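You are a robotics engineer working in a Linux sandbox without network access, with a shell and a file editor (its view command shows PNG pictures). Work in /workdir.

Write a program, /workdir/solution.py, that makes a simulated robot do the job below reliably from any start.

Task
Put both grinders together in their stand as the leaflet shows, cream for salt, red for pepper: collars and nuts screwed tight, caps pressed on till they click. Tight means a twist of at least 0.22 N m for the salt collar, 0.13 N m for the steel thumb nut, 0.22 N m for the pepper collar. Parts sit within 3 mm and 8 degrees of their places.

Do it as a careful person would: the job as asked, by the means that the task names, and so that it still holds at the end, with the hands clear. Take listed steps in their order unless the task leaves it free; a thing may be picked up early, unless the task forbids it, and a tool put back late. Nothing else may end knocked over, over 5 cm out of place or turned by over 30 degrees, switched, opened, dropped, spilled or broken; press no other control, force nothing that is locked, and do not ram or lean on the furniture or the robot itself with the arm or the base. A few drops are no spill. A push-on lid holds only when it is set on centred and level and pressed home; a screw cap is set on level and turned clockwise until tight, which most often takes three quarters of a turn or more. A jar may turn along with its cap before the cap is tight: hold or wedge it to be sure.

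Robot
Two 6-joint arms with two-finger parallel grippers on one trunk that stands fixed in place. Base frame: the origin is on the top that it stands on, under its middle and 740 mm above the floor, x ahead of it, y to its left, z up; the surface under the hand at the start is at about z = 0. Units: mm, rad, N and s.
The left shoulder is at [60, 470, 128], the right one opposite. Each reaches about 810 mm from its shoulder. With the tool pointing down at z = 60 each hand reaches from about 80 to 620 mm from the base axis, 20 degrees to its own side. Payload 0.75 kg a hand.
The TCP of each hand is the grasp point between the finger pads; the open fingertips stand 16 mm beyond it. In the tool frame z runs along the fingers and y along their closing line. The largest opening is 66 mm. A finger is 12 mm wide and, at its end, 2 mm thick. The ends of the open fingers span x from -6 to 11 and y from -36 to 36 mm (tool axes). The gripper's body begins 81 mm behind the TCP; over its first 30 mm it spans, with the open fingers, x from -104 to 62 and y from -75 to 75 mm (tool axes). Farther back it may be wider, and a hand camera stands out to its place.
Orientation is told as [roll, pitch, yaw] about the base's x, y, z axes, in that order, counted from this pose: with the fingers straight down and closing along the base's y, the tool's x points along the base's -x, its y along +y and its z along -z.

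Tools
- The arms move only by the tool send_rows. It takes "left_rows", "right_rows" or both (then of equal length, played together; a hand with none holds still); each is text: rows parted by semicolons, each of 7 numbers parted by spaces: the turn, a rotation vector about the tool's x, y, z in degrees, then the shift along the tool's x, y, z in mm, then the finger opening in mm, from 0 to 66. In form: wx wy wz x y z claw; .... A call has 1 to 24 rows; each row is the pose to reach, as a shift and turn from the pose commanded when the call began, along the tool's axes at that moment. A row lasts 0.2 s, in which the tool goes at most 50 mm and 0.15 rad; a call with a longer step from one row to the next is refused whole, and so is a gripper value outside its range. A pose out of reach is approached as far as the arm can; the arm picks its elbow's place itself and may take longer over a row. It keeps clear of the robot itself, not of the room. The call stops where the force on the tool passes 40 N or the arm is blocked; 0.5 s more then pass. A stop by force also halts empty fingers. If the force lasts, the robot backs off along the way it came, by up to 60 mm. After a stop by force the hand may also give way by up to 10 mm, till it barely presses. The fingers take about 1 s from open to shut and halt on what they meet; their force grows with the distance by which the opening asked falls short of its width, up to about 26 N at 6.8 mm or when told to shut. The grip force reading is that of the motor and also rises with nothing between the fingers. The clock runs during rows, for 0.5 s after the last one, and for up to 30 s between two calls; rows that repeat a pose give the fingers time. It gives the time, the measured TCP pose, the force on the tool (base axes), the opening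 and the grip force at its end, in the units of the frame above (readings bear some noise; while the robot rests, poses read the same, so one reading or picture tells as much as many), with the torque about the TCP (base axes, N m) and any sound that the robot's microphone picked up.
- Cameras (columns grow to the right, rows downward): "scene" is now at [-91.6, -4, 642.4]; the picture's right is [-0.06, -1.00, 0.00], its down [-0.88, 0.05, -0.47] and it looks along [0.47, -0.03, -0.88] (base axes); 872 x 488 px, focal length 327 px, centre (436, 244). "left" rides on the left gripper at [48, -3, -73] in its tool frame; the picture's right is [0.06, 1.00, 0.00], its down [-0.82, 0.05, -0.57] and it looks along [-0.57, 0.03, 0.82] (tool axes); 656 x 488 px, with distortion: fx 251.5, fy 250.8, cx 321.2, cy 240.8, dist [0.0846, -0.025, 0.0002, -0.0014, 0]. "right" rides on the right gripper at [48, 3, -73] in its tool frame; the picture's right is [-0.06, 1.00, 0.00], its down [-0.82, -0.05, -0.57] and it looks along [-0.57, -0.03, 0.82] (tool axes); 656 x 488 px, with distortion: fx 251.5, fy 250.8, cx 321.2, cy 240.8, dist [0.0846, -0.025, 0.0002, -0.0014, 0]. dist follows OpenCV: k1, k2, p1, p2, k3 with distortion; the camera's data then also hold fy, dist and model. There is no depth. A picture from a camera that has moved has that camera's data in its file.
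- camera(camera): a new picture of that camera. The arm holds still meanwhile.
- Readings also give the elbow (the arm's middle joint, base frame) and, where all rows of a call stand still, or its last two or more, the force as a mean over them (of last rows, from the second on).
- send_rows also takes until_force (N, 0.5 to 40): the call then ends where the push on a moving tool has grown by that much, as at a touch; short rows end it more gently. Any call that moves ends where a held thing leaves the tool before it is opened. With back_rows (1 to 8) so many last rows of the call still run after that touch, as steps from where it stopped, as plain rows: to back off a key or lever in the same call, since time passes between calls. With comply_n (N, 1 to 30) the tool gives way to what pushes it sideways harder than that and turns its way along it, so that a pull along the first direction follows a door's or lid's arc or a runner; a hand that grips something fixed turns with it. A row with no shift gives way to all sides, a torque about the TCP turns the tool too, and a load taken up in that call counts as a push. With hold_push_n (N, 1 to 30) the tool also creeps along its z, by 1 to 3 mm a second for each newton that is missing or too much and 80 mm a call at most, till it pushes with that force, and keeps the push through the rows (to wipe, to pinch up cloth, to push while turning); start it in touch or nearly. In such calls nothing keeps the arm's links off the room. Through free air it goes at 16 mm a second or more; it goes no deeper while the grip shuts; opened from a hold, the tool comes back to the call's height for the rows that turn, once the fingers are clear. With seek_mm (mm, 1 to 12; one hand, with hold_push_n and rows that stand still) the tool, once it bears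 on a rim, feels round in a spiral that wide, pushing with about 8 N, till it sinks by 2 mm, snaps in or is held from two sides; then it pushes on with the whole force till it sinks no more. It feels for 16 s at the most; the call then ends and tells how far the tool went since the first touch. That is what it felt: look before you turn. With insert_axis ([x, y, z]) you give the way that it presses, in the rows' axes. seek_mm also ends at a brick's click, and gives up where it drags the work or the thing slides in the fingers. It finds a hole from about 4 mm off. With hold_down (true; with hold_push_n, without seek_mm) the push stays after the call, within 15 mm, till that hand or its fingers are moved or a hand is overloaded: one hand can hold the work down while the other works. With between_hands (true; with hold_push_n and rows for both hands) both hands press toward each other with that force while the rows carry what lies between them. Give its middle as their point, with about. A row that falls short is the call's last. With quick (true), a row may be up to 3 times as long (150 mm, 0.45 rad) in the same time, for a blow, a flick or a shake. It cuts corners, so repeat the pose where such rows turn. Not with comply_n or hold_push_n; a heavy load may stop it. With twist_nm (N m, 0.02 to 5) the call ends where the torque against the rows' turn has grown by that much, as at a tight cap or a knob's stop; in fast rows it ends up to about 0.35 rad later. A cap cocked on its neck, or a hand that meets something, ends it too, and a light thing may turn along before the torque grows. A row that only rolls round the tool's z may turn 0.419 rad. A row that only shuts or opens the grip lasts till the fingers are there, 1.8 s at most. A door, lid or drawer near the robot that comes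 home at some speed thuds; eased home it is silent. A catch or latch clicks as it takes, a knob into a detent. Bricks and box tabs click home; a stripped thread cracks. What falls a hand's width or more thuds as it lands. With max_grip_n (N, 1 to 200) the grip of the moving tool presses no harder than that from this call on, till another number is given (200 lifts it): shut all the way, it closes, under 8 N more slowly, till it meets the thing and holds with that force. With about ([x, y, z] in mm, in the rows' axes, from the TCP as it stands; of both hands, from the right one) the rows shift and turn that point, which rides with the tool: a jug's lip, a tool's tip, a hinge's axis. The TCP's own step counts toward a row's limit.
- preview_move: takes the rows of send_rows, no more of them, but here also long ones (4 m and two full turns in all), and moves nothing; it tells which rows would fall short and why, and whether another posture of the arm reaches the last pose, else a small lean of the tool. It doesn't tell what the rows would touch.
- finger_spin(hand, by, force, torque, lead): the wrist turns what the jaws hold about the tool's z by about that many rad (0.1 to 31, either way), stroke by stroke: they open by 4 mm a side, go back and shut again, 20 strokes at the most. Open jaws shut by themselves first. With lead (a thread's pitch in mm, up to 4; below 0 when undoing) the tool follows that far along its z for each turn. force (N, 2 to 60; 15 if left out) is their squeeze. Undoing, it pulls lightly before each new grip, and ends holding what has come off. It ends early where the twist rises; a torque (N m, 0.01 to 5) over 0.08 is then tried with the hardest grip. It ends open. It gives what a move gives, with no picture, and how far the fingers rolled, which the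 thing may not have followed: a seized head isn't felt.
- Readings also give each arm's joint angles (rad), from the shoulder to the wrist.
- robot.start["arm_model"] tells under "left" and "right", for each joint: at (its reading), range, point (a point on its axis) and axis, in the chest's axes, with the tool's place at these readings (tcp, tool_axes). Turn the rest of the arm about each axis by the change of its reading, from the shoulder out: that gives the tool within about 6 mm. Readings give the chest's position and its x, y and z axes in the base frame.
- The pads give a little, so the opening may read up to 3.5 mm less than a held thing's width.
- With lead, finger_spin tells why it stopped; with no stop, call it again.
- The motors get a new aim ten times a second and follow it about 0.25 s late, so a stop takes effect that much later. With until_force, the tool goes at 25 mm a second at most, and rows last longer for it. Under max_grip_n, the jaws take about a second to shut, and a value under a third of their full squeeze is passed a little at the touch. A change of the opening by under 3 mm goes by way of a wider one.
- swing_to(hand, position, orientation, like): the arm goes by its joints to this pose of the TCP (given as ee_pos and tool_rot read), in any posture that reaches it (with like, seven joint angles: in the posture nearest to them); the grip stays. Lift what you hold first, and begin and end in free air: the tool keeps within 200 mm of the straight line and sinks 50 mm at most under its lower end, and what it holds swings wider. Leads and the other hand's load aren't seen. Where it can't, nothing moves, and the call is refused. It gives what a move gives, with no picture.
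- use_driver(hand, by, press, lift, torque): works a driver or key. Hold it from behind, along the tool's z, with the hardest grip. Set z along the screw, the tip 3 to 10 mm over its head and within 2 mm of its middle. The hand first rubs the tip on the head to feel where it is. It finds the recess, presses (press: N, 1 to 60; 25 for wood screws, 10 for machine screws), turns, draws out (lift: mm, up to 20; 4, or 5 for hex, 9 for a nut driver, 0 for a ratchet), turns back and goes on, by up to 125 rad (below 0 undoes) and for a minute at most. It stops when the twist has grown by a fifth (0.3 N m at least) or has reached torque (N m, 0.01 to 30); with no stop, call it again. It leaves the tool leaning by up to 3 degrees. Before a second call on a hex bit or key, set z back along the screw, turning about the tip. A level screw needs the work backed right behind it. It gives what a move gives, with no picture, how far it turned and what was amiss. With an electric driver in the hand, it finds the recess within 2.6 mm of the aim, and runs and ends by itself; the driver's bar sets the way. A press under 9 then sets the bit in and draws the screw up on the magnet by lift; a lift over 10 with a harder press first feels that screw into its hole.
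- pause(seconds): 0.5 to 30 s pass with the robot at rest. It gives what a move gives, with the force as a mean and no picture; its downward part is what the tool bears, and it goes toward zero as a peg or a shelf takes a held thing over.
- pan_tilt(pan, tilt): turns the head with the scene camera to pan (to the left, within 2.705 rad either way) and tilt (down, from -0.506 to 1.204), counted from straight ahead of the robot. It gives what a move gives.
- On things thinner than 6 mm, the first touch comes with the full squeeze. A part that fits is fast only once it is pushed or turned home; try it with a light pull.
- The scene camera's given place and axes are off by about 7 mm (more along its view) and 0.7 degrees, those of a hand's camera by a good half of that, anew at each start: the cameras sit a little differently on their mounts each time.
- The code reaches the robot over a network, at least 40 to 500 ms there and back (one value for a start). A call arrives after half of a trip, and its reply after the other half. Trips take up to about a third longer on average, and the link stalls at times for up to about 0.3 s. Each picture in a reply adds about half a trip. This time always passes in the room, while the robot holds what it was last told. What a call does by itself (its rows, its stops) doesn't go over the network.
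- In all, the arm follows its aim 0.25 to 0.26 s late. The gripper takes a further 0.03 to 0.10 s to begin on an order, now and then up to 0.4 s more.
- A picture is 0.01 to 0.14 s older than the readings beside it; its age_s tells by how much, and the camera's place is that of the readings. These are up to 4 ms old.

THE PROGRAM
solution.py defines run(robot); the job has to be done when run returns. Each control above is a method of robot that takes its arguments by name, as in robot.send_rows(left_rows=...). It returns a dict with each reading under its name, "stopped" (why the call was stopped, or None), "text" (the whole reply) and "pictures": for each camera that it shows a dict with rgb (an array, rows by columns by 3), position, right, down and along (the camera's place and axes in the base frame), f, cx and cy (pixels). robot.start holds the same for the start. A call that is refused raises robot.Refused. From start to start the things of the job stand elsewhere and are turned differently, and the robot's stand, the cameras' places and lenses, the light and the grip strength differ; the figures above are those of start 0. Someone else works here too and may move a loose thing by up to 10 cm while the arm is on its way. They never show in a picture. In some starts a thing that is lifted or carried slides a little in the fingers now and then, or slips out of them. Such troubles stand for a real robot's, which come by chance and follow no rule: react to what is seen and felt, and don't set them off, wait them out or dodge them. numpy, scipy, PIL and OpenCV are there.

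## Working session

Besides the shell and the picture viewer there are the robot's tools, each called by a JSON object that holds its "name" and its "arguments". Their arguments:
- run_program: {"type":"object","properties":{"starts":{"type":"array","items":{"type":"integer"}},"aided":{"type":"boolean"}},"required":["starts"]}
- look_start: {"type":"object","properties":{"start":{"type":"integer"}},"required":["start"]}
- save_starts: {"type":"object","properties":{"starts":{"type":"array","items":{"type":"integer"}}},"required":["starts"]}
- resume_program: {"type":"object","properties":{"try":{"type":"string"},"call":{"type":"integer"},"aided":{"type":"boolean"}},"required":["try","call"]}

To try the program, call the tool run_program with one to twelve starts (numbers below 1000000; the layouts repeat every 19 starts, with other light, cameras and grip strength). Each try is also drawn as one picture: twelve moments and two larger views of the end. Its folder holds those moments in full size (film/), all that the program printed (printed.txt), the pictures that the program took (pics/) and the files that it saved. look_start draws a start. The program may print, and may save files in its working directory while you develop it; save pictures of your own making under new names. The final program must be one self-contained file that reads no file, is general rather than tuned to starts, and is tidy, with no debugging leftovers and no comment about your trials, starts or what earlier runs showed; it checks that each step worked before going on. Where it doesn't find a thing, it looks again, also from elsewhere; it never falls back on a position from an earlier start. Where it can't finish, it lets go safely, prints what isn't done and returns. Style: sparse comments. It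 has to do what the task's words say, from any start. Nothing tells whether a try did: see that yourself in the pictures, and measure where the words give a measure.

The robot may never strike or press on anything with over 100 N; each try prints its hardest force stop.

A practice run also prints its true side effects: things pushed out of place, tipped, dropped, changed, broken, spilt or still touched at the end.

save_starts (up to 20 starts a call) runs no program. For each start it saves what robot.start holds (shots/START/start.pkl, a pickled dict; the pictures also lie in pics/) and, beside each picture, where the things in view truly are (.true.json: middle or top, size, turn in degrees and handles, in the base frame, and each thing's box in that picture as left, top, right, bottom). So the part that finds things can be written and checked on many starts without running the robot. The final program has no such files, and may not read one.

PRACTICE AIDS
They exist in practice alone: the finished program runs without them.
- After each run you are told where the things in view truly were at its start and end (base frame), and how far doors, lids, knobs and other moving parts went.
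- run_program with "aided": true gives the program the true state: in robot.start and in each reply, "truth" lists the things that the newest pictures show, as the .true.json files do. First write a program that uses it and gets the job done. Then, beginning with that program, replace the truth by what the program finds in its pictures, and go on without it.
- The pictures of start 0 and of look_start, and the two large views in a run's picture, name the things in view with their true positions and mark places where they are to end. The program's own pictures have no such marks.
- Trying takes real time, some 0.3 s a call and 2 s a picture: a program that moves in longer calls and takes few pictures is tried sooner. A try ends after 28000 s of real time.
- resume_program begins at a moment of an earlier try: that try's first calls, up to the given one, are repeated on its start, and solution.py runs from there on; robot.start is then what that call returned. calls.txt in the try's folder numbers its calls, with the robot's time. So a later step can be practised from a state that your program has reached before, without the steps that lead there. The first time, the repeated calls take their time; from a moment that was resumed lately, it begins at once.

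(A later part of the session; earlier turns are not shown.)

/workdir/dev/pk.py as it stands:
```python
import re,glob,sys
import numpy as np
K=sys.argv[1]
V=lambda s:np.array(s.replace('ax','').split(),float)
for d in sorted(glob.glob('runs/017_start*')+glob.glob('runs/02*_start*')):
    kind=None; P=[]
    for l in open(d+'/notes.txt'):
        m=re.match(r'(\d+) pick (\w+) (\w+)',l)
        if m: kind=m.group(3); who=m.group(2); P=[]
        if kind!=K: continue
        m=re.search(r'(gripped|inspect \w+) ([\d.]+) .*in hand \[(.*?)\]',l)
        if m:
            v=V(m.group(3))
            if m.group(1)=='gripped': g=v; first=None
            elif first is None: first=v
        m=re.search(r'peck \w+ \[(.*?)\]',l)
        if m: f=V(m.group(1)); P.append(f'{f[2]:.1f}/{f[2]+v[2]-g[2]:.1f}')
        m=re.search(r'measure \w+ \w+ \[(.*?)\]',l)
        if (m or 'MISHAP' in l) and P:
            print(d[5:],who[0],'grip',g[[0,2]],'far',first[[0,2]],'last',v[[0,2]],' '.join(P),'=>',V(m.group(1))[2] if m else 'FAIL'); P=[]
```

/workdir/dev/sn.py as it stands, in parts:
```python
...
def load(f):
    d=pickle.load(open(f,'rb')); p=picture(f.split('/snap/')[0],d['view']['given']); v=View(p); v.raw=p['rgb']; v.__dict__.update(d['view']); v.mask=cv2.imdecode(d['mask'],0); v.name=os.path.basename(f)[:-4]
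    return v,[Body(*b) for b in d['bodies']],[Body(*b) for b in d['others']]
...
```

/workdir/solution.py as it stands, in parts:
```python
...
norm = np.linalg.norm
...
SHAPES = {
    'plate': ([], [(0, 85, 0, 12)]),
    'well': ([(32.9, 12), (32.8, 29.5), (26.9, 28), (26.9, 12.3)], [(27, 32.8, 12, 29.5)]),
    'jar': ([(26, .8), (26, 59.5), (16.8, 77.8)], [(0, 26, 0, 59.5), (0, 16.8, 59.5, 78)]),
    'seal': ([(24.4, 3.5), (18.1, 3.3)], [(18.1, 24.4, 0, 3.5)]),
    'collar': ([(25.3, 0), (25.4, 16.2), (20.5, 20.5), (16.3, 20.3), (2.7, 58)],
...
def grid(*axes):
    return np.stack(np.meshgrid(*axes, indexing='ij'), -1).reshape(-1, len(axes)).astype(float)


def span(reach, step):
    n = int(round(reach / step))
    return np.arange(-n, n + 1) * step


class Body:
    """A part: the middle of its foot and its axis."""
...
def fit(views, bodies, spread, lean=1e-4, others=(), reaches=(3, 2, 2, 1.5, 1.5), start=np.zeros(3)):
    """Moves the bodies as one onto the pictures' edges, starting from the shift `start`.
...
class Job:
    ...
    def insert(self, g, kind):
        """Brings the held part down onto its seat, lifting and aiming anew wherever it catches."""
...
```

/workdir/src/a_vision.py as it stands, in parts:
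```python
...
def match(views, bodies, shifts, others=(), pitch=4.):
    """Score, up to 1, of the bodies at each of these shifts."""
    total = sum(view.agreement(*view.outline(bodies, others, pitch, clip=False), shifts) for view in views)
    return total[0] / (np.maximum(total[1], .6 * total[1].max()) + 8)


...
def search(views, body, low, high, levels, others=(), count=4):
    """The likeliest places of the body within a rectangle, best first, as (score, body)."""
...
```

```bash
cd /workdir; python3 dev/pk.py seal; echo; python3 dev/pk.py spring;
```

```text
017_start0 s grip [ 1.  17.1] far [ 1.1 17. ] last [ 1.2 16.9] 78.3/78.1 62.3/62.1 => 62.5
017_start1 s grip [ 1.4 15.9] far [ 1.3 15.7] last [ 1.3 15.8] 62.7/62.6 => 62.7
017_start10 p grip [ 1.6 17.6] far [ 1.8 17.4] last [ 1.8 17.3] 62.3/62.0 => 62.4
017_start11 p grip [ 1.1 15.3] far [ 1.2 15.3] last [ 1.2 15.4] 64.0/64.1 => 62.6
017_start12 s grip [ 1.6 15.5] far [ 1.4 15.7] last [ 1.4 15.7] 62.8/63.0 => 62.3
017_start17 s grip [ 2.  15.2] far [ 1.8 15.3] last [ 1.8 15.4] 76.8/77.0 76.2/76.3 63.0/63.2 => 62.2
017_start2 p grip [ 0.5 17.5] far [ 0.7 17.6] last [ 0.5 18. ] 61.8/62.3 => 62.8
017_start3 s grip [ 0.7 15.2] far [ 0.8 15. ] last [ 0.8 14.8] 64.3/63.9 => 62.8
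017_start4 p grip [ 0.2 17. ] far [ 0.3 16.9] last [ 0.4 16.7] 62.5/62.2 => 61.8
017_start7 p grip [ 2.2 15.6] far [ 2.1 15.4] last [ 2.  15.4] 64.1/63.9 => 62.0
017_start8 p grip [ 0.9 16.5] far [ 1.  16.5] last [ 1.  16.5] 61.9/61.9 => 62.9
020_start13 s grip [ 2.6 14.6] far [ 2.5 15.2] last [ 2.3 15.6] 62.3/63.3 => 62.4
020_start13 p grip [ 2.  16.7] far [ 2.1 17.2] last [ 1.8 17.6] 61.7/62.6 => 62.4
020_start14 s grip [ 1.2 14.9] far [ 1.2 15. ] last [ 1.1 14.8] 63.6/63.5 => 62.6
020_start14 p grip [ 2.4 17.3] far [ 2.5 17.3] last [ 2.5 17.2] 62.8/62.7 => 63.1
020_start16 s grip [ 2.9 14.6] far [ 3.  15.3] last [ 2.9 14.7] 74.5/74.7 65.0/65.1 => 62.8
020_start16 p grip [ 2.8 13.9] far [ 3.1 14.1] last [ 3.1 14. ] 65.0/65.1 => 62.7
020_start18 s grip [ 4.4 13.8] far [ 4.3 13.8] last [ 4.4 13.7] 65.0/64.9 => 62.4
020_start18 p grip [ 2.3 14. ] far [ 2.3 13.8] last [ 2.4 13.8] 65.4/65.2 => 62.1
020_start19 s grip [ 3.3 15.1] far [ 3.4 14.8] last [ 3.4 14.7] 64.1/63.7 => 62.3
020_start19 p grip [ 2.5 12.7] far [ 2.7 12.5] last [ 3.1 11.7] 77.8/77.4 76.8/76.3 75.3/74.8 78.1/77.5 78.1/77.2 79.0/77.8 78.6/77.3 79.2/77.9 68.6/67.3 68.8/67.7 69.2/68.1 68.9/67.9 69.6/68.6 => FAIL
020_start19 p grip [ 3.7 16.4] far [ 3.6 16.3] last [ 3.7 15.9] 79.3/79.0 78.8/78.4 63.3/62.8 => 63.2
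020_start20 s grip [ 2.8 14. ] far [ 2.9 14.3] last [ 2.9 14.3] 64.5/64.8 => 62.1
020_start20 p grip [ 3.2 17.8] far [ 3.3 17.9] last [ 3.1 18. ] 61.7/61.9 => 62.4
020_start21 s grip [ 3.5 14.1] far [ 3.4 14.1] last [ 2.9 15.4] 76.1/76.0 73.9/73.9 74.3/75.9 64.0/65.3 => 62.3
020_start21 p grip [ 2.9 13.5] far [-1.8 11.7] last [-2.8 12.7] 66.6/65.8 => 62.4
020_start22 s grip [ 2.8 13.9] far [ 2.7 13.8] last [ 2.7 13.7] 65.2/65.0 => 62.8
020_start22 p grip [ 3.9 16.4] far [ 3.7 16.5] last [ 3.7 16.6] 62.7/62.9 => 62.3
020_start23 s grip [ 3.4 14.8] far [ 3.3 14.7] last [ 4.1 14. ] 65.1/64.3 => 62.5
020_start23 p grip [ 1.7 16.1] far [ 1.8 15.8] last [ 2.6 19.1] 72.3/71.9 67.9/70.9 => 56.2
020_start24 s grip [ 2.8 15. ] far [ 2.7 14.9] last [ 2.8 14.7] 64.0/63.7 => 62.6
020_start24 p grip [ 5.6 13.7] far [ 5.5 13.7] last [ 5.6 13.7] 78.9/78.9 65.7/65.7 => 62.2
020_start25 s grip [ 3.3 14.6] far [ 3.4 14.5] last [ 2.7 16.3] 76.8/77.0 62.3/64.0 => 63.0
020_start25 p grip [ 4.4 15.4] far [ 4.4 15.7] last [ 4.2 16.1] 64.8/65.5 => 61.6

017_start0 s grip [ 2.4 19. ] far [ 2.4 19. ] last [ 2.4 19. ] 82.6/82.6 => 82.0
017_start1 s grip [ 0.3 17.5] far [ 0.3 17.5] last [ 0.3 17.5] 82.7/82.7 => 79.4
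017_start10 p grip [ 1.2 18.4] far [ 1.2 18.4] last [ 1.2 18.4] 82.2/82.2 => 80.5
017_start12 s grip [ 1.  19.1] far [ 1.  19.1] last [ 1.  19.1] 83.0/83.0 => 81.7
017_start17 s grip [ 1.9 17.8] far [ 1.9 17.8] last [ 1.9 17.8] 81.3/81.3 => 83.0
017_start3 s grip [ 0.3 18.6] far [ 0.3 18.6] last [ 0.3 18.6] 82.3/82.3 => 81.3
017_start4 p grip [ 1.3 17.4] far [ 1.3 17.4] last [ 1.3 17.4] 83.3/83.3 => 80.0
017_start7 p grip [ 1.4 17.6] far [ 1.4 17.6] last [ 1.4 17.6] 82.3/82.3 => 82.5
017_start8 p grip [ 0.6 18.5] far [ 0.6 18.5] last [ 0.6 18.5] 83.2/83.2 => 83.1
020_start13 s grip [ 1.1 18.4] far [ 1.1 18.4] last [ 1.1 18.4] 83.7/83.7 => 81.5
020_start13 p grip [ 2.6 18.1] far [ 2.6 18.1] last [ 2.6 18.1] 84.4/84.4 => 86.8
020_start14 s grip [ 0.5 18.4] far [ 0.5 18.4] last [ 0.5 18.4] 81.8/81.8 => 82.2
020_start14 p grip [ 0.3 17.8] far [ 0.3 17.8] last [ 0.3 17.8] 82.4/82.4 => 85.5
020_start16 s grip [ 2.1 19.5] far [ 2.1 19.5] last [ 2.1 19.5] 83.9/83.9 => 85.9
020_start16 p grip [ 1.4 18.7] far [ 1.4 18.7] last [ 1.4 18.7] 84.1/84.1 => 84.1
020_start18 s grip [ 2.2 18.4] far [ 2.2 18.4] last [ 2.2 18.4] 82.5/82.5 => 80.8
020_start18 p grip [ 1.2 18.2] far [ 1.2 18.2] last [ 1.2 18.2] 82.7/82.7 => 83.4
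020_start19 s grip [ 2.8 18.7] far [ 2.8 18.7] last [ 2.8 18.7] 82.9/82.9 => 82.7
020_start19 p grip [ 0.9 17.8] far [ 0.9 17.8] last [ 0.9 17.8] 82.4/82.4 => 82.0
020_start20 s grip [ 1.  18.8] far [ 1.  18.8] last [ 1.  18.8] 82.9/82.9 => 84.6
020_start20 p grip [ 1.3 20.1] far [ 1.3 20.1] last [ 1.3 20.1] 79.1/79.1 => 83.8
020_start21 s grip [ 2.  18.6] far [ 2.  18.6] last [ 2.  18.6] 82.9/82.9 => 82.7
020_start21 p grip [ 4.  18.1] far [ 4.  18.1] last [ 4.  18.1] 84.1/84.1 => 82.8
020_start22 s grip [ 0.7 18.8] far [ 0.7 18.8] last [ 0.7 18.8] 81.8/81.8 => 78.9
020_start22 p grip [ 1.9 18.7] far [ 1.9 18.7] last [ 1.9 18.7] 83.3/83.3 => 80.2
020_start24 s grip [ 0.2 19.4] far [ 0.2 19.4] last [ 0.2 19.4] 81.2/81.2 => 80.9
020_start24 p grip [-0.  16.9] far [-0.  16.9] last [-0.  16.9] 85.3/85.3 => 79.9
020_start25 s grip [ 1.5 19.7] far [ 1.5 19.7] last [ 1.5 19.7] 82.7/82.7 => 83.2
020_start25 p grip [ 1.8 18.3] far [ 1.8 18.3] last [ 1.8 18.3] 83.3/83.3 => 86.0
020_start25 p grip [ 1.7 19.3] far [ 1.7 19.3] last [ 1.7 19.3] 85.9/85.9 => 79.7
```

```bash
cd /workdir; grep -v -E "preview|  go" runs/020_start23/notes.txt | awk '$1>=235 && $1<=280' | cut -c1-170;  grep -v -E "preview|  go" runs/020_start19/notes.txt | awk '$1>=208 && $1<=350' | cut -c1-170 | grep -v "   foot"; cat dev/ms.py; ls runs/020_start23/snap | sed -n 25,60p
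```

```text
240 gripped 47.90 miss [-0.2 -0.8 -0.5] seen [ 1.2 -0.5  0.0] in hand [ 1.7 -0.1 16.1] 0.71
244 inspect far 47.90 in hand [ 1.8 -0.1 15.8] ax[-0.1  1.4] 0.80 target [-0.2  0.5 -0.0] 0.54
248 inspect near 47.90 in hand [ 1.9 -0.1 15.7] ax[-0.1  1.5] 0.76 target [ 0.3 -0.3 -0.1] 0.60
248    off [0.5 1.4 0.0] 83.70 probe 0
250    off [-0.3  0.9  0.0] 83.03 probe 0
251    off [ 0.4 -0.5  0.0] 82.85 probe 0
253    foot [ 0.6 -1.1 77.3] for 74 F 5.50
254    foot [-0.3 -0.8 72.3] for 70 F 6.90
254 peck seal [-0.3 -0.8 72.3] rest 63
255 inspect near 47.90 in hand [ 2.6 -0.2 19.1] ax[-0.8  1.5] 0.34 target [-0.2 -0.3 -0.3] 0.55
255    off [1.2 0.3 0.0] 70.78 probe 0
257    off [-0.9 -0.6  0.0] 71.84 probe 0
258    off [-0.0 -0.9  0.0] 72.40 probe 0
260    foot [ 0.5  1.2 72.5] for 69.34 F 4.90
261    foot [ 0.5  1.2 67.9] for 65.34 F 9.30
261 peck seal [ 0.5  1.2 67.9] rest 63
267 measure pepper seal [ 0.2  0.2 56.2] ax[ 0.5 -0.7] 0.36 group 0.43 [ 0.0  1.6 -6.4] seat 62
270 measure pepper seal [ 0.1 -0.4 60.6] ax[-2.4  2.6] 0.42 group 0.41 [ 0.0 -0.8 -4.8] seat 62
274 measure pepper seal [-0.1  0.1 71.4] ax[2.9 0.0] 0.37 group 0.37 [ 2.4 -0.8  4.8] seat 62
274 MISHAP the seal does not sit in its place
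212 pick pepper seal [ 149.2 -347.4   11.0] [-0.2  0.0  0.4] 0.92 yaw 1.57 lean 0.00
217 gripped 46.30 miss [-0.8 -0.1 -0.5] seen [-0.6  0.6  0.9] in hand [ 2.5 -0.1 12.7] 0.68
222 inspect far 46.30 in hand [ 2.7  0.1 12.5] ax[ 0.5 -1.8] 0.75 target [0.5 0.4 0.1] 0.55
226 inspect near 46.30 in hand [ 2.8  0.0 12.3] ax[ 0.5 -2.3] 0.74 target [2.1 1.2 0.1] 0.39
226    off [-2.1 -1.9  0.0] 81.17 probe 0
228    off [-1.4  0.1  0.0] 80.83 probe 0
229    off [ 0.3 -0.1  0.0] 80.88 probe 0
231 peck seal [ 0.8  0.9 77.8] rest 63
232 inspect near 46.30 in hand [ 2.9  0.0 12.2] ax[-1.4 -2.2] 0.70 target [ 0.0 -0.4 -0.0] 0.43
232    off [-0.8 -2.4  0.0] 80.31 probe 0
234    off [-0.3  0.9  0.0] 81.57 probe 0
235    off [0.5 0.4 0.0] 82.05 probe 0
238 peck seal [ 0.1  0.2 76.8] rest 63
239 inspect near 46.30 in hand [ 2.9 -0.0 12.2] ax[-3.8 -2.0] 0.71 target [-0.8 -2.1 -0.0] 0.37
239    off [2.1 3.7 0.0] 81.45 probe 0
241    off [-0.1 -1.2  0.0] 82.31 probe 0
242    off [-0.6 -1.4  0.0] 82.14 probe 0
246 peck seal [-0.3  1.9 75.3] rest 63
247 inspect near 46.30 in hand [ 2.9 -0.0 12.1] ax[-6.1 -1.9] 0.73 target [ 0.2 -0.2 -0.1] 0.37
247    off [0.7 0.7 0.0] 78.69 probe 0
249    off [-0.5 -0.2  0.0] 78.68 probe 0
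250 peck seal [-1.4 -0.4 78.1] rest 63
251 inspect near 46.30 in hand [ 3.0  0.1 11.8] ax[-6.8 -1.5] 0.76 target [-0.2  0.2 -0.0] 0.31
251    off [-0.1  0.2  0.1] 82.58 probe 0.80
253 peck seal [-0.8  0.1 78.1] rest 63
254 inspect near 46.30 in hand [ 3.1  0.1 11.6] ax[-7.0 -1.4] 0.78 target [-0.0  1.7 -0.1] 0.25
257 inspect far 46.30 in hand [ 3.2  0.1 11.6] ax[-6.9 -1.7] 0.77 target [-1.7  1.6  0.3] 0.56
260 inspect near 46.30 in hand [ 3.1  0.1 11.5] ax[-7.3 -1.6] 0.74 target [ 2.6  0.8 -0.1] 0.39
260    off [-2.8 -1.5  0.0] 81.25 probe 0
262    off [-1.9  0.0  0.0] 81.72 probe 0
263    off [0.4 0.9 0.0] 82.16 probe 0
266 peck seal [-0.3  0.8 79.0] rest 63
267 inspect near 46.30 in hand [ 3.2  0.0 11.4] ax[-7.3 -1.6] 0.77 target [-0.6 -2.2 -0.1] 0.37
267    off [1.1 3.7 0.2] 80.98 probe 1.30
269    off [ 0.0 -0.3  0.2] 81.76 probe 1.30
270 peck seal [-1.9 -0.4 78.6] rest 63
271 inspect near 46.30 in hand [ 3.3  0.1 11.4] ax[-7.3 -1.6] 0.78 target [-0.4 -0.1 -0.1] 0.38
271    off [ 0.5  1.8 -0.2] 81.14 probe -1.30
273    off [-0.6 -1.6 -0.2] 80.82 probe -1.30
274    off [-0.2 -1.6 -0.2] 81.01 probe -1.30
276 peck seal [ 1.6  0.7 79.2] rest 63
277 inspect near 46.30 in hand [ 3.2  0.1 11.4] ax[-7.4 -1.5] 0.78 target [-1.4  1.1 -0.2] 0.44
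277    off [ 1.5 -1.7  0.0] 79.58 probe 0
279    off [0.4 0.1 0.0] 80.73 probe 0
282 peck seal [-0.7  0.8 68.6] rest 63
284 inspect near 46.30 in hand [ 3.3  0.0 11.6] ax[-7.3 -1.5] 0.75 target [0.4 0.3 0.1] 0.58
284    off [ 1.2 -0.5  0.1] 72.88 probe 0.80
285    off [0.5 1.5 0.1] 74.98 probe 0.80
287    off [-1.0  0.9  0.1] 75.13 probe 0.80
290 peck seal [-0.7  2.8 68.8] rest 63
291 inspect near 46.30 in hand [ 3.2 -0.0 11.6] ax[-7.0 -1.5] 0.70 target [ 2.3  2.4 -0.1] 0.45
291    off [-2.2  0.8 -0.1] 71.88 probe -0.80
293    off [-1.3 -0.2 -0.1] 72.12 probe -0.80
294    off [ 0.9 -0.4 -0.1] 73.63 probe -0.80
296 peck seal [-1.2  0.1 69.2] rest 63
298 inspect near 46.30 in hand [ 3.2 -0.0 11.7] ax[-7.0 -1.8] 0.72 target [ 1.1  0.5 -0.0] 0.49
298    off [0.7 0.8 0.3] 72.22 probe 2
299    off [-0.3  0.7  0.2] 72.64 probe 2
300    off [0.2 0.5 0.2] 73.14 probe 2
302 peck seal [-2.7  0.3 68.9] rest 63
304 inspect near 46.30 in hand [ 3.1  0.0 11.7] ax[-6.8 -1.5] 0.72 target [-0.9  0.2 -0.1] 0.34
304    off [-0.0 -0.5 -0.2] 71.91 probe -2
307 peck seal [-0.4  0.8 69.6] rest 63
307 MISHAP the seal does not go on
313 set down [ 249.8 -348.9   10.4] [ 245.6 -351.2    4.0]
320 pick pepper seal [ 249.8 -348.9    4.0] [ 1.7 -3.2  0.8] 0.90 yaw -0.00 lean 0.00
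326 gripped 46.30 miss [0.2 0.1 0.8] seen [0.7 0.4 0.9] in hand [ 3.7  0.0 16.4] 0.80
330 inspect far 46.30 in hand [ 3.6 -0.0 16.3] ax[-0.2  0.3] 0.77 target [-3.5 -3.1  0.0] 0.46
334 inspect near 46.30 in hand [ 3.6 -0.1 16.1] ax[-0.2  0.2] 0.70 target [ 1.6 -1.8 -0.0] 0.37
334    off [-1.1  3.1  0.0] 85.06 probe 0
335    off [-0.6  0.1  0.0] 83.05 probe 0
337 peck seal [-0.2 -1.2 79.3] rest 63
338 inspect near 46.30 in hand [ 3.7 -0.1 16.0] ax[-0.4  0.1] 0.71 target [-0.1  0.1 -0.1] 0.39
338    off [-0.1  1.3  0.0] 81.86 probe 0
340    off [-1.2 -0.8  0.0] 82.05 probe 0
341    off [-0.1 -0.3  0.0] 82.21 probe 0
343 peck seal [ 0.2  0.5 78.8] rest 63
344 inspect near 46.30 in hand [ 3.7 -0.0 15.9] ax[-0.9  0.2] 0.70 target [ 0.1  0.6 -0.1] 0.36
344    off [ 0.9 -1.2  0.0] 79.88 probe 0
346    off [-0.2 -1.2  0.0] 80.02 probe 0
347    off [0.3 1.3 0.0] 80.15 probe 0
import sys,glob; sys.path.insert(0,'/workdir/dev')
from sn import *
# ms.py run:pattern:slice ...
T=[];N=[]
for a in sys.argv[1:]:
    if a in('nodots','full'): continue
    r,p,*sl=a.split(':'); run=glob.glob(f'runs/{r}')[0]
    F=sorted({f for q in p.split(',') for f in glob.glob(f'{run}/snap/*{q}*.pkl')})
    if sl: F=F[slice(*[int(x) if x else None for x in sl])]
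    for f in F:
        x=load(f); T.append(x); N.append(r.split('_start')[1]+' '+x[0].name)
T=T[:20]; cols=3 if len(T)<=6 else 4 if len(T)<=12 else 5
sheet([tile(x[0],[] if 'full' in sys.argv else x[1],x[2],size=1500//cols,dots='nodots' not in sys.argv) for x in T],'pics/a.png',cols,N)
0154.3_25_r_find_jar.pkl
0154.3_26_r_find_jar.pkl
0154.3_27_r_find_jar.pkl
0159.0_28_r_over_jar.pkl
0164.5_29_r_grip_jar.pkl
0168.4_30_r_far_jar.pkl
0172.4_31_r_near_jar.pkl
0188.4_32_r_measure_jar.pkl
0195.4_33_l_over_seal.pkl
0200.8_34_l_grip_seal.pkl
0205.1_35_l_far_seal.pkl
0208.9_36_l_near_seal.pkl
0223.4_37_l_measure_seal.pkl
0234.5_38_r_over_seal.pkl
0240.1_39_r_grip_seal.pkl
0244.4_40_r_far_seal.pkl
0248.2_41_r_near_seal.pkl
0254.9_42_r_near_seal.pkl
0266.6_43_r_measure_seal.pkl
0269.8_44_r_measure_seal.pkl
0273.8_45_r_measure_seal.pkl
0286.6_46_r_find_seal.pkl
0286.6_47_r_find_seal.pkl
0286.6_48_r_find_seal.pkl
0286.6_49_r_find_seal.pkl
0307.9_50_r_find_seal.pkl
0307.9_51_r_find_seal.pkl
0307.9_52_r_find_seal.pkl
0307.9_53_r_find_seal.pkl
0307.9_54_r_find_seal.pkl
0307.9_55_r_find_seal.pkl
0324.3_56_r_find_seal.pkl
0324.3_57_r_find_seal.pkl
0324.3_58_r_find_seal.pkl
0324.3_59_r_find_seal.pkl
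0345.7_60_r_find_seal.pkl
```

```bash
cd /workdir; python3 dev/ms.py 020_start23:r_near_seal 020_start23:r_measure_seal 020_start19:r_near_seal:0:7 nodots
```

```text
(no output)
```

View /workdir/pics/a.png

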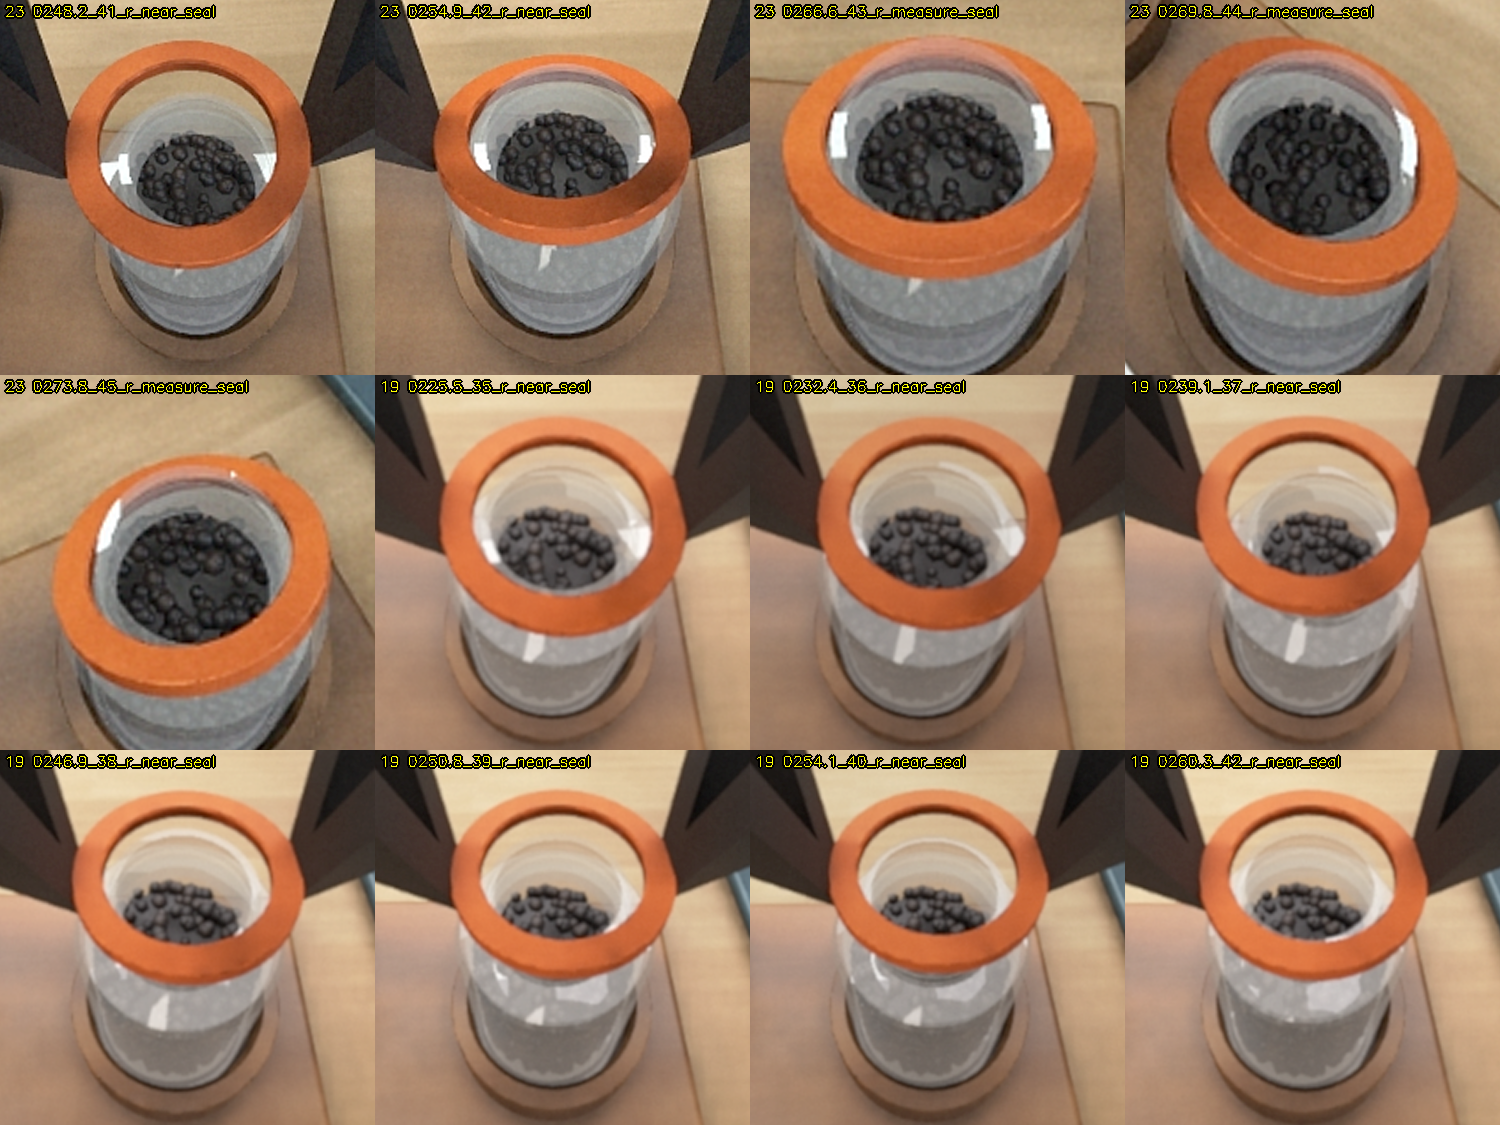

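```bash
cd /workdir; cat > dev/tl.py <<'E'
import re,glob,sys
import numpy as np
K=sys.argv[1]
V=lambda s:np.array(s.replace('ax','').split(),float)
for d in sorted(glob.glob('runs/017_start*')+glob.glob('runs/02*_start*')):
    kind=None; P=[]
    for l in open(d+'/notes.txt'):
        m=re.match(r'(\d+) pick (\w+) (\w+)',l)
        if m: kind=m.group(3); who=m.group(2); P=[]
        if kind!=K: continue
        m=re.search(r'inspect (\w+) ([\d.]+) .*in hand \[(.*?)\] ax\[(.*?)\] (\S+) target \[(.*?)\] (\S+)',l)
        if m: P.append(f"{m.group(1)[0]} t{V(m.group(4))[0]:.0f} {V(m.group(6))[:2]} {m.group(7)}")
        m=re.search(r'peck \w+ \[(.*?)\]',l)
        if m: f=V(m.group(1)); P.append(f'PECK{f}')
        m=re.search(r'measure \w+ \w+ \[(.*?)\]',l)
        if (m or 'MISHAP' in l) and P:
            print(d[5:],who[0],' | '.join(P[:12])); P=[]
E
python3 dev/tl.py seal
```

```text
017_start0 s f t-0 [ 0.6 -1.2] 0.57 | n t0 [-0.   0.2] 0.44 | PECK[ 0.9 -2.4 78.3] | n t-0 [-0.1  0. ] 0.47 | PECK[ 0.1 -0.3 62.3]
017_start1 s f t-0 [ 0.3 -0.1] 0.71 | n t-0 [ 0.1 -0.1] 0.72 | PECK[ 0.6 -1.  62.7]
017_start10 p f t-0 [-0.2  0.2] 0.55 | n t-0 [0.3 0.1] 0.50 | PECK[-0.   0.9 62.3]
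017_start11 p f t2 [-0.4  0.4] 0.61 | n t2 [ 0.4 -0.3] 0.59 | PECK[ 0.1  1.2 64. ]
017_start12 s f t0 [-0.6  0.3] 0.60 | n t0 [ 0.  -0.4] 0.61 | PECK[ 0.7 -0.9 62.8]
017_start17 s f t0 [0.1 0.1] 0.66 | n t0 [-0.  -0.2] 0.64 | PECK[ 0.  -1.  76.8] | n t-0 [ 0.2 -0.1] 0.64 | PECK[-0.2 -0.4 76.2] | n t-0 [0.  0.1] 0.64 | PECK[-0.4 -1.5 63. ]
017_start2 p f t1 [-0.4  0.1] 0.57 | n t2 [0.2 0.1] 0.61 | PECK[-1.2  0.9 61.8]
017_start3 s f t-0 [0.6 0. ] 0.63 | n t-0 [-0.2  0.1] 0.59 | PECK[-0.4  0.  64.3]
017_start4 p f t0 [ 0.2 -0.1] 0.50 | n t0 [0.2 0.1] 0.46 | PECK[ 0.5  0.7 62.5]
017_start7 p f t1 [-0.6  0.5] 0.62 | n t1 [-0.1 -0.2] 0.62 | PECK[-0.   1.5 64.1]
017_start8 p f t0 [0.  0.3] 0.67 | n t0 [ 0.2 -0.3] 0.63 | PECK[ 0.4  0.7 61.9]
020_start13 s f t2 [-0.5 -1.3] 0.64 | n t4 [-0.1 -0.1] 0.62 | PECK[ 0.6 -0.9 62.3]
020_start13 p f t2 [-0.8  0.3] 0.63 | n t3 [ 0.3 -0. ] 0.62 | PECK[ 0.5  1.  61.7]
020_start14 s f t1 [-0.2 -0. ] 0.53 | n t0 [0.2 0.3] 0.60 | PECK[ 0.  -1.3 63.6]
020_start14 p f t0 [-0.2  0.2] 0.62 | n t0 [ 0.4 -0.2] 0.69 | PECK[ 0.1  0.9 62.8]
020_start16 s f t1 [-0.3 -0.4] 0.66 | n t2 [-0.3 -0. ] 0.68 | PECK[ 0.9 -1.7 74.5] | n t2 [ 0.2 -0.3] 0.69 | PECK[ 0.2 -0.7 65. ]
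020_start16 p f t2 [-0.7  0. ] 0.54 | n t2 [0.2 0. ] 0.64 | PECK[-0.9  0.7 65. ]
020_start18 s f t0 [0.2 0.3] 0.63 | n t-0 [-0.  0.] 0.51 | PECK[-0.7 -0.5 65. ]
020_start18 p f t1 [-0.6  0.8] 0.53 | n t2 [-0.2 -0.1] 0.51 | PECK[ 0.4  1.8 65.4]
020_start19 s f t-0 [ 0.6 -0.4] 0.67 | n t-1 [-0.   0.4] 0.53 | PECK[-0.1 -1.  64.1]
020_start19 p f t0 [0.5 0.4] 0.55 | n t0 [2.1 1.2] 0.39 | PECK[ 0.8  0.9 77.8] | n t-1 [ 0.  -0.4] 0.43 | PECK[ 0.1  0.2 76.8] | n t-4 [-0.8 -2.1] 0.37 | PECK[-0.3  1.9 75.3] | n t-6 [ 0.2 -0.2] 0.37 | PECK[-1.4 -0.4 78.1] | n t-7 [-0.2  0.2] 0.31 | PECK[-0.8  0.1 78.1] | n t-7 [-0.   1.7] 0.25
020_start19 p f t-0 [-3.5 -3.1] 0.46 | n t-0 [ 1.6 -1.8] 0.37 | PECK[-0.2 -1.2 79.3] | n t-0 [-0.1  0.1] 0.39 | PECK[ 0.2  0.5 78.8] | n t-1 [0.1 0.6] 0.36 | PECK[-1.5  1.7 63.3]
020_start20 s f t2 [-0.  -0.1] 0.70 | n t3 [0.1 0.2] 0.71 | PECK[ 0.4 -1.8 64.5]
020_start20 p f t1 [-0.3 -0.1] 0.65 | n t1 [ 0.1 -0.1] 0.75 | PECK[ 0.4  0.8 61.7]
020_start21 s f t-0 [-0.8 -0.8] 0.55 | n t-0 [0.1 0.2] 0.52 | PECK[-0.2 -1.5 76.1] | n t-2 [ 0.  -0.6] 0.53 | PECK[ 0.3 -0.2 73.9] | n t-2 [ 2.6 -1.2] 0.49 | PECK[ 0.5  0.2 74.3] | n t-3 [-2.5  1. ] 0.47 | PECK[-0.8 -1.6 64. ]
020_start21 p f t-2 [ 0.2 -0.5] 0.50 | n t-2 [ 0.3 -0.3] 0.51 | PECK[-0.5  1.2 66.6]
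020_start22 s f t0 [0.6 1. ] 0.66 | n t-0 [ 0.2 -0. ] 0.66 | PECK[-0.2 -1.1 65.2]
020_start22 p f t1 [-0.   0.9] 0.52 | n t1 [ 0.2 -0.3] 0.52 | PECK[ 0.4  0.9 62.7]
020_start23 s f t-0 [-0.4  0.8] 0.59 | n t0 [ 0.3 -0.1] 0.62 | PECK[-0.7 -1.4 65.1]
020_start23 p f t-0 [-0.2  0.5] 0.54 | n t-0 [ 0.3 -0.3] 0.60 | PECK[-0.3 -0.8 72.3] | n t-1 [-0.2 -0.3] 0.55 | PECK[ 0.5  1.2 67.9]
020_start24 s f t-0 [-0.1  0.9] 0.58 | n t-1 [0.2 0. ] 0.52 | PECK[ 0.3 -1.2 64. ]
020_start24 p f t-0 [-0.3 -0. ] 0.56 | n t-0 [ 1.9 -1.7] 0.45 | PECK[ 1.3  0.  78.9] | n t0 [-1.5  1.9] 0.59 | PECK[-0.6  0.7 65.7]
020_start25 s f t1 [ 0.1 -0.3] 0.72 | n t2 [0.3 0. ] 0.75 | PECK[ 0.8 -0.7 76.8] | n t1 [-0.3 -0.1] 0.74 | PECK[-0.1 -1.9 62.3]
020_start25 p f t3 [-0.2 -0.2] 0.63 | n t4 [0.3 0.2] 0.72 | PECK[ 1.1  1.5 64.8]
```

```bash
cd /workdir; cat dev/sn.py; cat > dev/nk.py <<'E'
import sys,glob,re; sys.path.insert(0,'/workdir/dev')
from sn import *
import solution as S
np.set_printoptions(precision=2,suppress=True,linewidth=200)
base=S.SHAPES['jar']
variants={'base':base[0],'in14':base[0]+[(14.3,77.8)],'in15':base[0]+[(15,77.8)],'nobot':base[0][1:],}
for d in sorted(glob.glob('runs/020_start*')):
    N=[l for l in open(d+'/notes.txt') if 'inspect' in l]
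    F=sorted(glob.glob(d+'/snap/*_near_seal.pkl'))
    last=None
    for f in F:
        arm=f.split('_')[-3]
        if arm==last: continue
        last=arm
        t=float(f.split('/')[-1][:6]); l=min(N,key=lambda l:abs(float(l.split()[0])-t))
        sh=np.array(re.search(r'target \[(.*?)\]',l).group(1).split(),float)
        view,bodies,others=load(f)
        out=[]
        for name,c in variants.items():
            S.SHAPES['jar']=(c,base[1])
            jar=S.Body('jar',bodies[1].hue,bodies[1].at-sh)
            oth=[bodies[0]]+others
            shifts=S.grid(S.span(3,.5),S.span(3,.5),[0])
            m=S.match([view],[jar],shifts,oth)
            near=S.norm(shifts,axis=1)<1.1; far=S.norm(shifts,axis=1)>1.9
            out.append(f'{name} {m[near].max():.2f} {shifts[near][m[near].argmax()][:2]} {m[near].max()-m[far].max():+.2f}')
        print(d[-2:],arm,' | '.join(out))
E
python3 dev/nk.py
```

```text
import sys,glob,json,os; sys.path.insert(0,'/workdir/dev'); os.chdir('/workdir')
from tv import *
_C={}
def picture(run,given):
    if run not in _C: _C[run]=[(f,json.load(open(f))) for f in sorted(glob.glob(run+'/pics/*.json')) if 'true' not in f]
    f,j=min(_C[run],key=lambda x:norm(np.array(x[1]['position'])-given[:3,3])+100*norm(np.array(x[1]['along'])-given[:3,2]))
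    return dict(j,rgb=cv2.imread(f[:-5]+'.png')[...,::-1].copy())
def load(f):
    d=pickle.load(open(f,'rb')); p=picture(f.split('/snap/')[0],d['view']['given']); v=View(p); v.raw=p['rgb']; v.__dict__.update(d['view']); v.mask=cv2.imdecode(d['mask'],0); v.name=os.path.basename(f)[:-4]
    return v,[Body(*b) for b in d['bodies']],[Body(*b) for b in d['others']]
def tile(v,B,O=(),size=480,dots=True):
    uv=np.concatenate([v.project(v.outline([b],clip=False)[0]) for b in B]) if B else np.array([[150,0],[500,350]]); uv=np.clip(uv,0,[655,400])
    c=(uv.min(0)+uv.max(0))/2; w=max((uv.max(0)-uv.min(0)).max()*1.15+20,90); s=size/w
    M=np.array([[-s,0,size/2+s*c[0]],[0,-s,size/2+s*c[1]]]); im=cv2.warpAffine(v.raw,M,(size,size),flags=cv2.INTER_CUBIC)
    im=(255*(im/255.)**.8).astype(np.uint8)
    for i,b in enumerate(B*dots):
        for u in v.project(v.outline([b],[o for o in list(B)+list(O) if o is not b],pitch=4)[0]): cv2.circle(im,tuple((M@[*u,1]).round().astype(int)),1,(0,255,0) if i==0 else (0,255,255),-1)
    return im
if __name__=='__main__':
    run=glob.glob(f'runs/{sys.argv[1]}*')[0]; F=sorted({f for p in sys.argv[2].split(',') for f in glob.glob(f'{run}/snap/*{p}*.pkl')})
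    if len(sys.argv)>3: F=F[slice(*[int(x) if x else None for x in sys.argv[3].split(':')])]
    L=[load(f) for f in F[:20]]; cols=4 if len(L)<=12 else 5
    sheet([tile(*x,size=1600//cols,dots='nodots' not in sys.argv) for x in L],'pics/a.png',cols,[x[0].name for x in L]); print(len(F))
13 l base 0.68 [0.00 0.00] +0.13 | in14 0.60 [0.00 0.00] +0.11 | in15 0.63 [0.00 0.00] +0.12 | nobot 0.66 [0.00 0.00] +0.12
13 r base 0.63 [0.00 0.00] +0.07 | in14 0.63 [0.00 0.00] +0.12 | in15 0.61 [0.00 0.00] +0.08 | nobot 0.60 [0.00 0.00] +0.09
14 l base 0.60 [0.00 0.00] +0.13 | in14 0.52 [0.00 0.50] +0.09 | in15 0.50 [0.00 0.50] +0.08 | nobot 0.56 [0.00 0.00] +0.14
14 r base 0.69 [ 0.50 -0.50] +0.15 | in14 0.64 [0.50 0.00] +0.16 | in15 0.63 [ 0.50 -0.50] +0.11 | nobot 0.65 [ 0.50 -0.50] +0.12
16 l base 0.67 [-0.50  0.00] +0.13 | in14 0.60 [-0.50  0.00] +0.14 | in15 0.61 [0.00 0.00] +0.12 | nobot 0.66 [-0.50  0.00] +0.13
16 r base 0.61 [0.00 0.00] +0.15 | in14 0.57 [0.50 0.00] +0.12 | in15 0.55 [0.50 0.00] +0.08 | nobot 0.58 [0.00 0.00] +0.16
18 l base 0.47 [0.00 0.00] +0.05 | in14 0.46 [0.00 0.00] +0.06 | in15 0.47 [0.00 0.00] +0.04 | nobot 0.41 [0.00 0.00] +0.03
18 r base 0.51 [-0.50  0.00] +0.08 | in14 0.53 [0.00 0.00] +0.11 | in15 0.51 [0.00 0.00] +0.10 | nobot 0.44 [-0.50  0.00] +0.04
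19 l base 0.48 [0.00 0.50] +0.00 | in14 0.48 [-0.50  0.50] +0.06 | in15 0.50 [-0.50  0.50] +0.09 | nobot 0.42 [-0.50  0.50] -0.03
19 r base 0.40 [0.00 0.00] -0.07 | in14 0.45 [0.00 0.00] +0.05 | in15 0.45 [0.50 0.00] +0.04 | nobot 0.35 [0.00 0.00] -0.11
20 l base 0.64 [0.00 0.00] +0.17 | in14 0.54 [0.00 0.00] +0.08 | in15 0.56 [0.00 0.50] +0.07 | nobot 0.61 [0.00 0.00] +0.17
20 r base 0.69 [0.00 0.00] +0.22 | in14 0.61 [0.00 0.00] +0.20 | in15 0.60 [0.00 0.00] +0.17 | nobot 0.64 [0.00 0.00] +0.24
21 l base 0.50 [0.00 0.00] +0.06 | in14 0.49 [-0.50  0.00] +0.07 | in15 0.48 [0.00 0.00] +0.08 | nobot 0.45 [0.00 0.00] +0.03
21 r base 0.43 [ 0.50 -0.50] +0.03 | in14 0.45 [ 0.50 -0.50] +0.08 | in15 0.44 [ 0.00 -0.50] +0.04 | nobot 0.39 [0.00 0.00] +0.02
22 l base 0.54 [0.00 0.00] +0.10 | in14 0.50 [0.00 0.00] +0.10 | in15 0.50 [0.00 0.00] +0.07 | nobot 0.49 [0.00 0.00] +0.09
22 r base 0.52 [ 0.00 -0.50] +0.03 | in14 0.52 [ 0.00 -0.50] +0.11 | in15 0.51 [ 0.00 -0.50] +0.07 | nobot 0.47 [ 0.00 -0.50] -0.02
23 l base 0.55 [0.00 0.00] +0.07 | in14 0.53 [0.00 0.00] +0.12 | in15 0.50 [0.00 0.00] +0.06 | nobot 0.50 [0.00 0.00] +0.06
23 r base 0.52 [ 0.00 -0.50] +0.09 | in14 0.51 [ 0.00 -0.50] +0.13 | in15 0.51 [ 0.00 -0.50] +0.11 | nobot 0.46 [ 0.00 -0.50] +0.03
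24 l base 0.51 [0.00 0.00] +0.02 | in14 0.51 [0.00 0.00] +0.08 | in15 0.48 [0.50 0.00] +0.04 | nobot 0.47 [0.00 0.50] +0.02
24 r base 0.53 [0.50 0.00] -0.02 | in14 0.53 [0.50 0.00] +0.07 | in15 0.52 [0.50 0.00] +0.04 | nobot 0.48 [0.50 0.00] -0.06
25 l base 0.72 [0.50 0.00] +0.23 | in14 0.63 [0.50 0.00] +0.17 | in15 0.63 [0.50 0.00] +0.12 | nobot 0.69 [0.50 0.00] +0.24
25 r base 0.64 [0.00 0.00] +0.17 | in14 0.58 [0.00 0.00] +0.14 | in15 0.56 [0.50 0.50] +0.11 | nobot 0.58 [0.00 0.00] +0.12
```

```bash
cd /workdir; cat > dev/nk2.py <<'E'
import sys,glob,re; sys.path.insert(0,'/workdir/dev')
from sn import *
import solution as S
np.set_printoptions(precision=2,suppress=True,linewidth=200)
base=S.SHAPES['jar']
for pat,idx in (('over_jar',0),('grip_jar',0),('far_jar',0),('measure_jar',0),('far_seal',1),('near_seal',1),('far_collar',1),('near_collar',1)):
    R={}
    for f in sorted(glob.glob('runs/020_start*/snap/*_%s.pkl'%pat)):
        view,bodies,others=load(f)
        for r in (0,13.6,14,14.4):
            S.SHAPES['jar']=(base[0]+[(r,77.8)]*(r>0),base[1])
            b=bodies[idx]; jar=S.Body('jar',b.hue,b.at,b.axis)
            s,sc,_=S.fit([view],[jar],(2,2,.3),others=[o for o in bodies+others if o is not b])
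            R.setdefault(r,[]).append((sc,S.norm(s[0].at-jar.at)))
    print(pat)
    for r,v in R.items():
        v=np.array(v); print('  ',r,np.sort(v[:,0])[:6],np.median(v[:,0]).round(2),'shift',np.median(v[:,1]).round(2),v[:,1].max().round(2))
E
python3 dev/nk2.py
```

```text
over_jar
   0 [0.17 0.20 0.21 0.41 0.49 0.52] 0.62 shift 0.09 0.37
   13.6 [0.15 0.20 0.20 0.41 0.44 0.48] 0.55 shift 0.1 0.48
   14 [0.14 0.19 0.19 0.41 0.47 0.50] 0.56 shift 0.08 0.17
   14.4 [0.15 0.20 0.20 0.41 0.51 0.52] 0.61 shift 0.06 0.19
grip_jar
   0 [0.32 0.52 0.53 0.56 0.57 0.65] 0.68 shift 0.08 0.28
   13.6 [0.27 0.41 0.45 0.45 0.49 0.51] 0.56 shift 0.08 0.28
   14 [0.28 0.42 0.43 0.45 0.50 0.50] 0.55 shift 0.09 0.32
   14.4 [0.26 0.42 0.47 0.49 0.49 0.56] 0.6 shift 0.12 0.29
far_jar
   0 [0.50 0.50 0.52 0.56 0.58 0.58] 0.64 shift 0.01 0.04
   13.6 [0.41 0.41 0.43 0.44 0.46 0.49] 0.54 shift 0.01 0.1
   14 [0.39 0.40 0.40 0.45 0.47 0.48] 0.53 shift 0.02 0.08
   14.4 [0.43 0.43 0.44 0.45 0.46 0.52] 0.57 shift 0.11 0.28
measure_jar
   0 [0.36 0.43 0.46 0.48 0.50 0.50] 0.57 shift 0.08 0.19
   13.6 [0.36 0.37 0.43 0.44 0.44 0.44] 0.5 shift 0.08 0.26
   14 [0.36 0.37 0.41 0.44 0.45 0.45] 0.49 shift 0.11 0.31
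   14.4 [0.36 0.40 0.43 0.43 0.44 0.46] 0.55 shift 0.12 0.33
far_seal
   0 [0.46 0.50 0.52 0.53 0.54 0.54] 0.59 shift 0.07 0.16
   13.6 [0.38 0.45 0.46 0.46 0.46 0.47] 0.53 shift 0.07 0.17
   14 [0.38 0.44 0.45 0.45 0.46 0.47] 0.53 shift 0.09 0.2
   14.4 [0.46 0.48 0.48 0.49 0.50 0.52] 0.57 shift 0.11 0.34
near_seal
   0 [0.29 0.32 0.34 0.36 0.37 0.37] 0.52 shift 0.1 0.31
   13.6 [0.31 0.32 0.32 0.33 0.35 0.35] 0.44 shift 0.12 0.4
   14 [0.31 0.31 0.32 0.33 0.34 0.35] 0.45 shift 0.1 0.54
   14.4 [0.32 0.32 0.33 0.33 0.33 0.34] 0.52 shift 0.11 0.28
far_collar
   0 [0.39 0.42 0.43 0.44 0.46 0.47] 0.53 shift 0.08 0.23
   13.6 [0.40 0.40 0.41 0.41 0.42 0.42] 0.47 shift 0.08 0.34
   14 [0.40 0.40 0.42 0.42 0.43 0.43] 0.48 shift 0.09 0.2
   14.4 [0.42 0.43 0.43 0.44 0.44 0.44] 0.53 shift 0.13 0.37
near_collar
   0 [0.40 0.45 0.47 0.48 0.48 0.53] 0.58 shift 0.07 0.3
   13.6 [0.40 0.45 0.47 0.48 0.48 0.53] 0.58 shift 0.07 0.3
   14 [0.40 0.45 0.47 0.48 0.48 0.53] 0.58 shift 0.07 0.3
   14.4 [0.40 0.45 0.47 0.48 0.48 0.53] 0.58 shift 0.07 0.3
```

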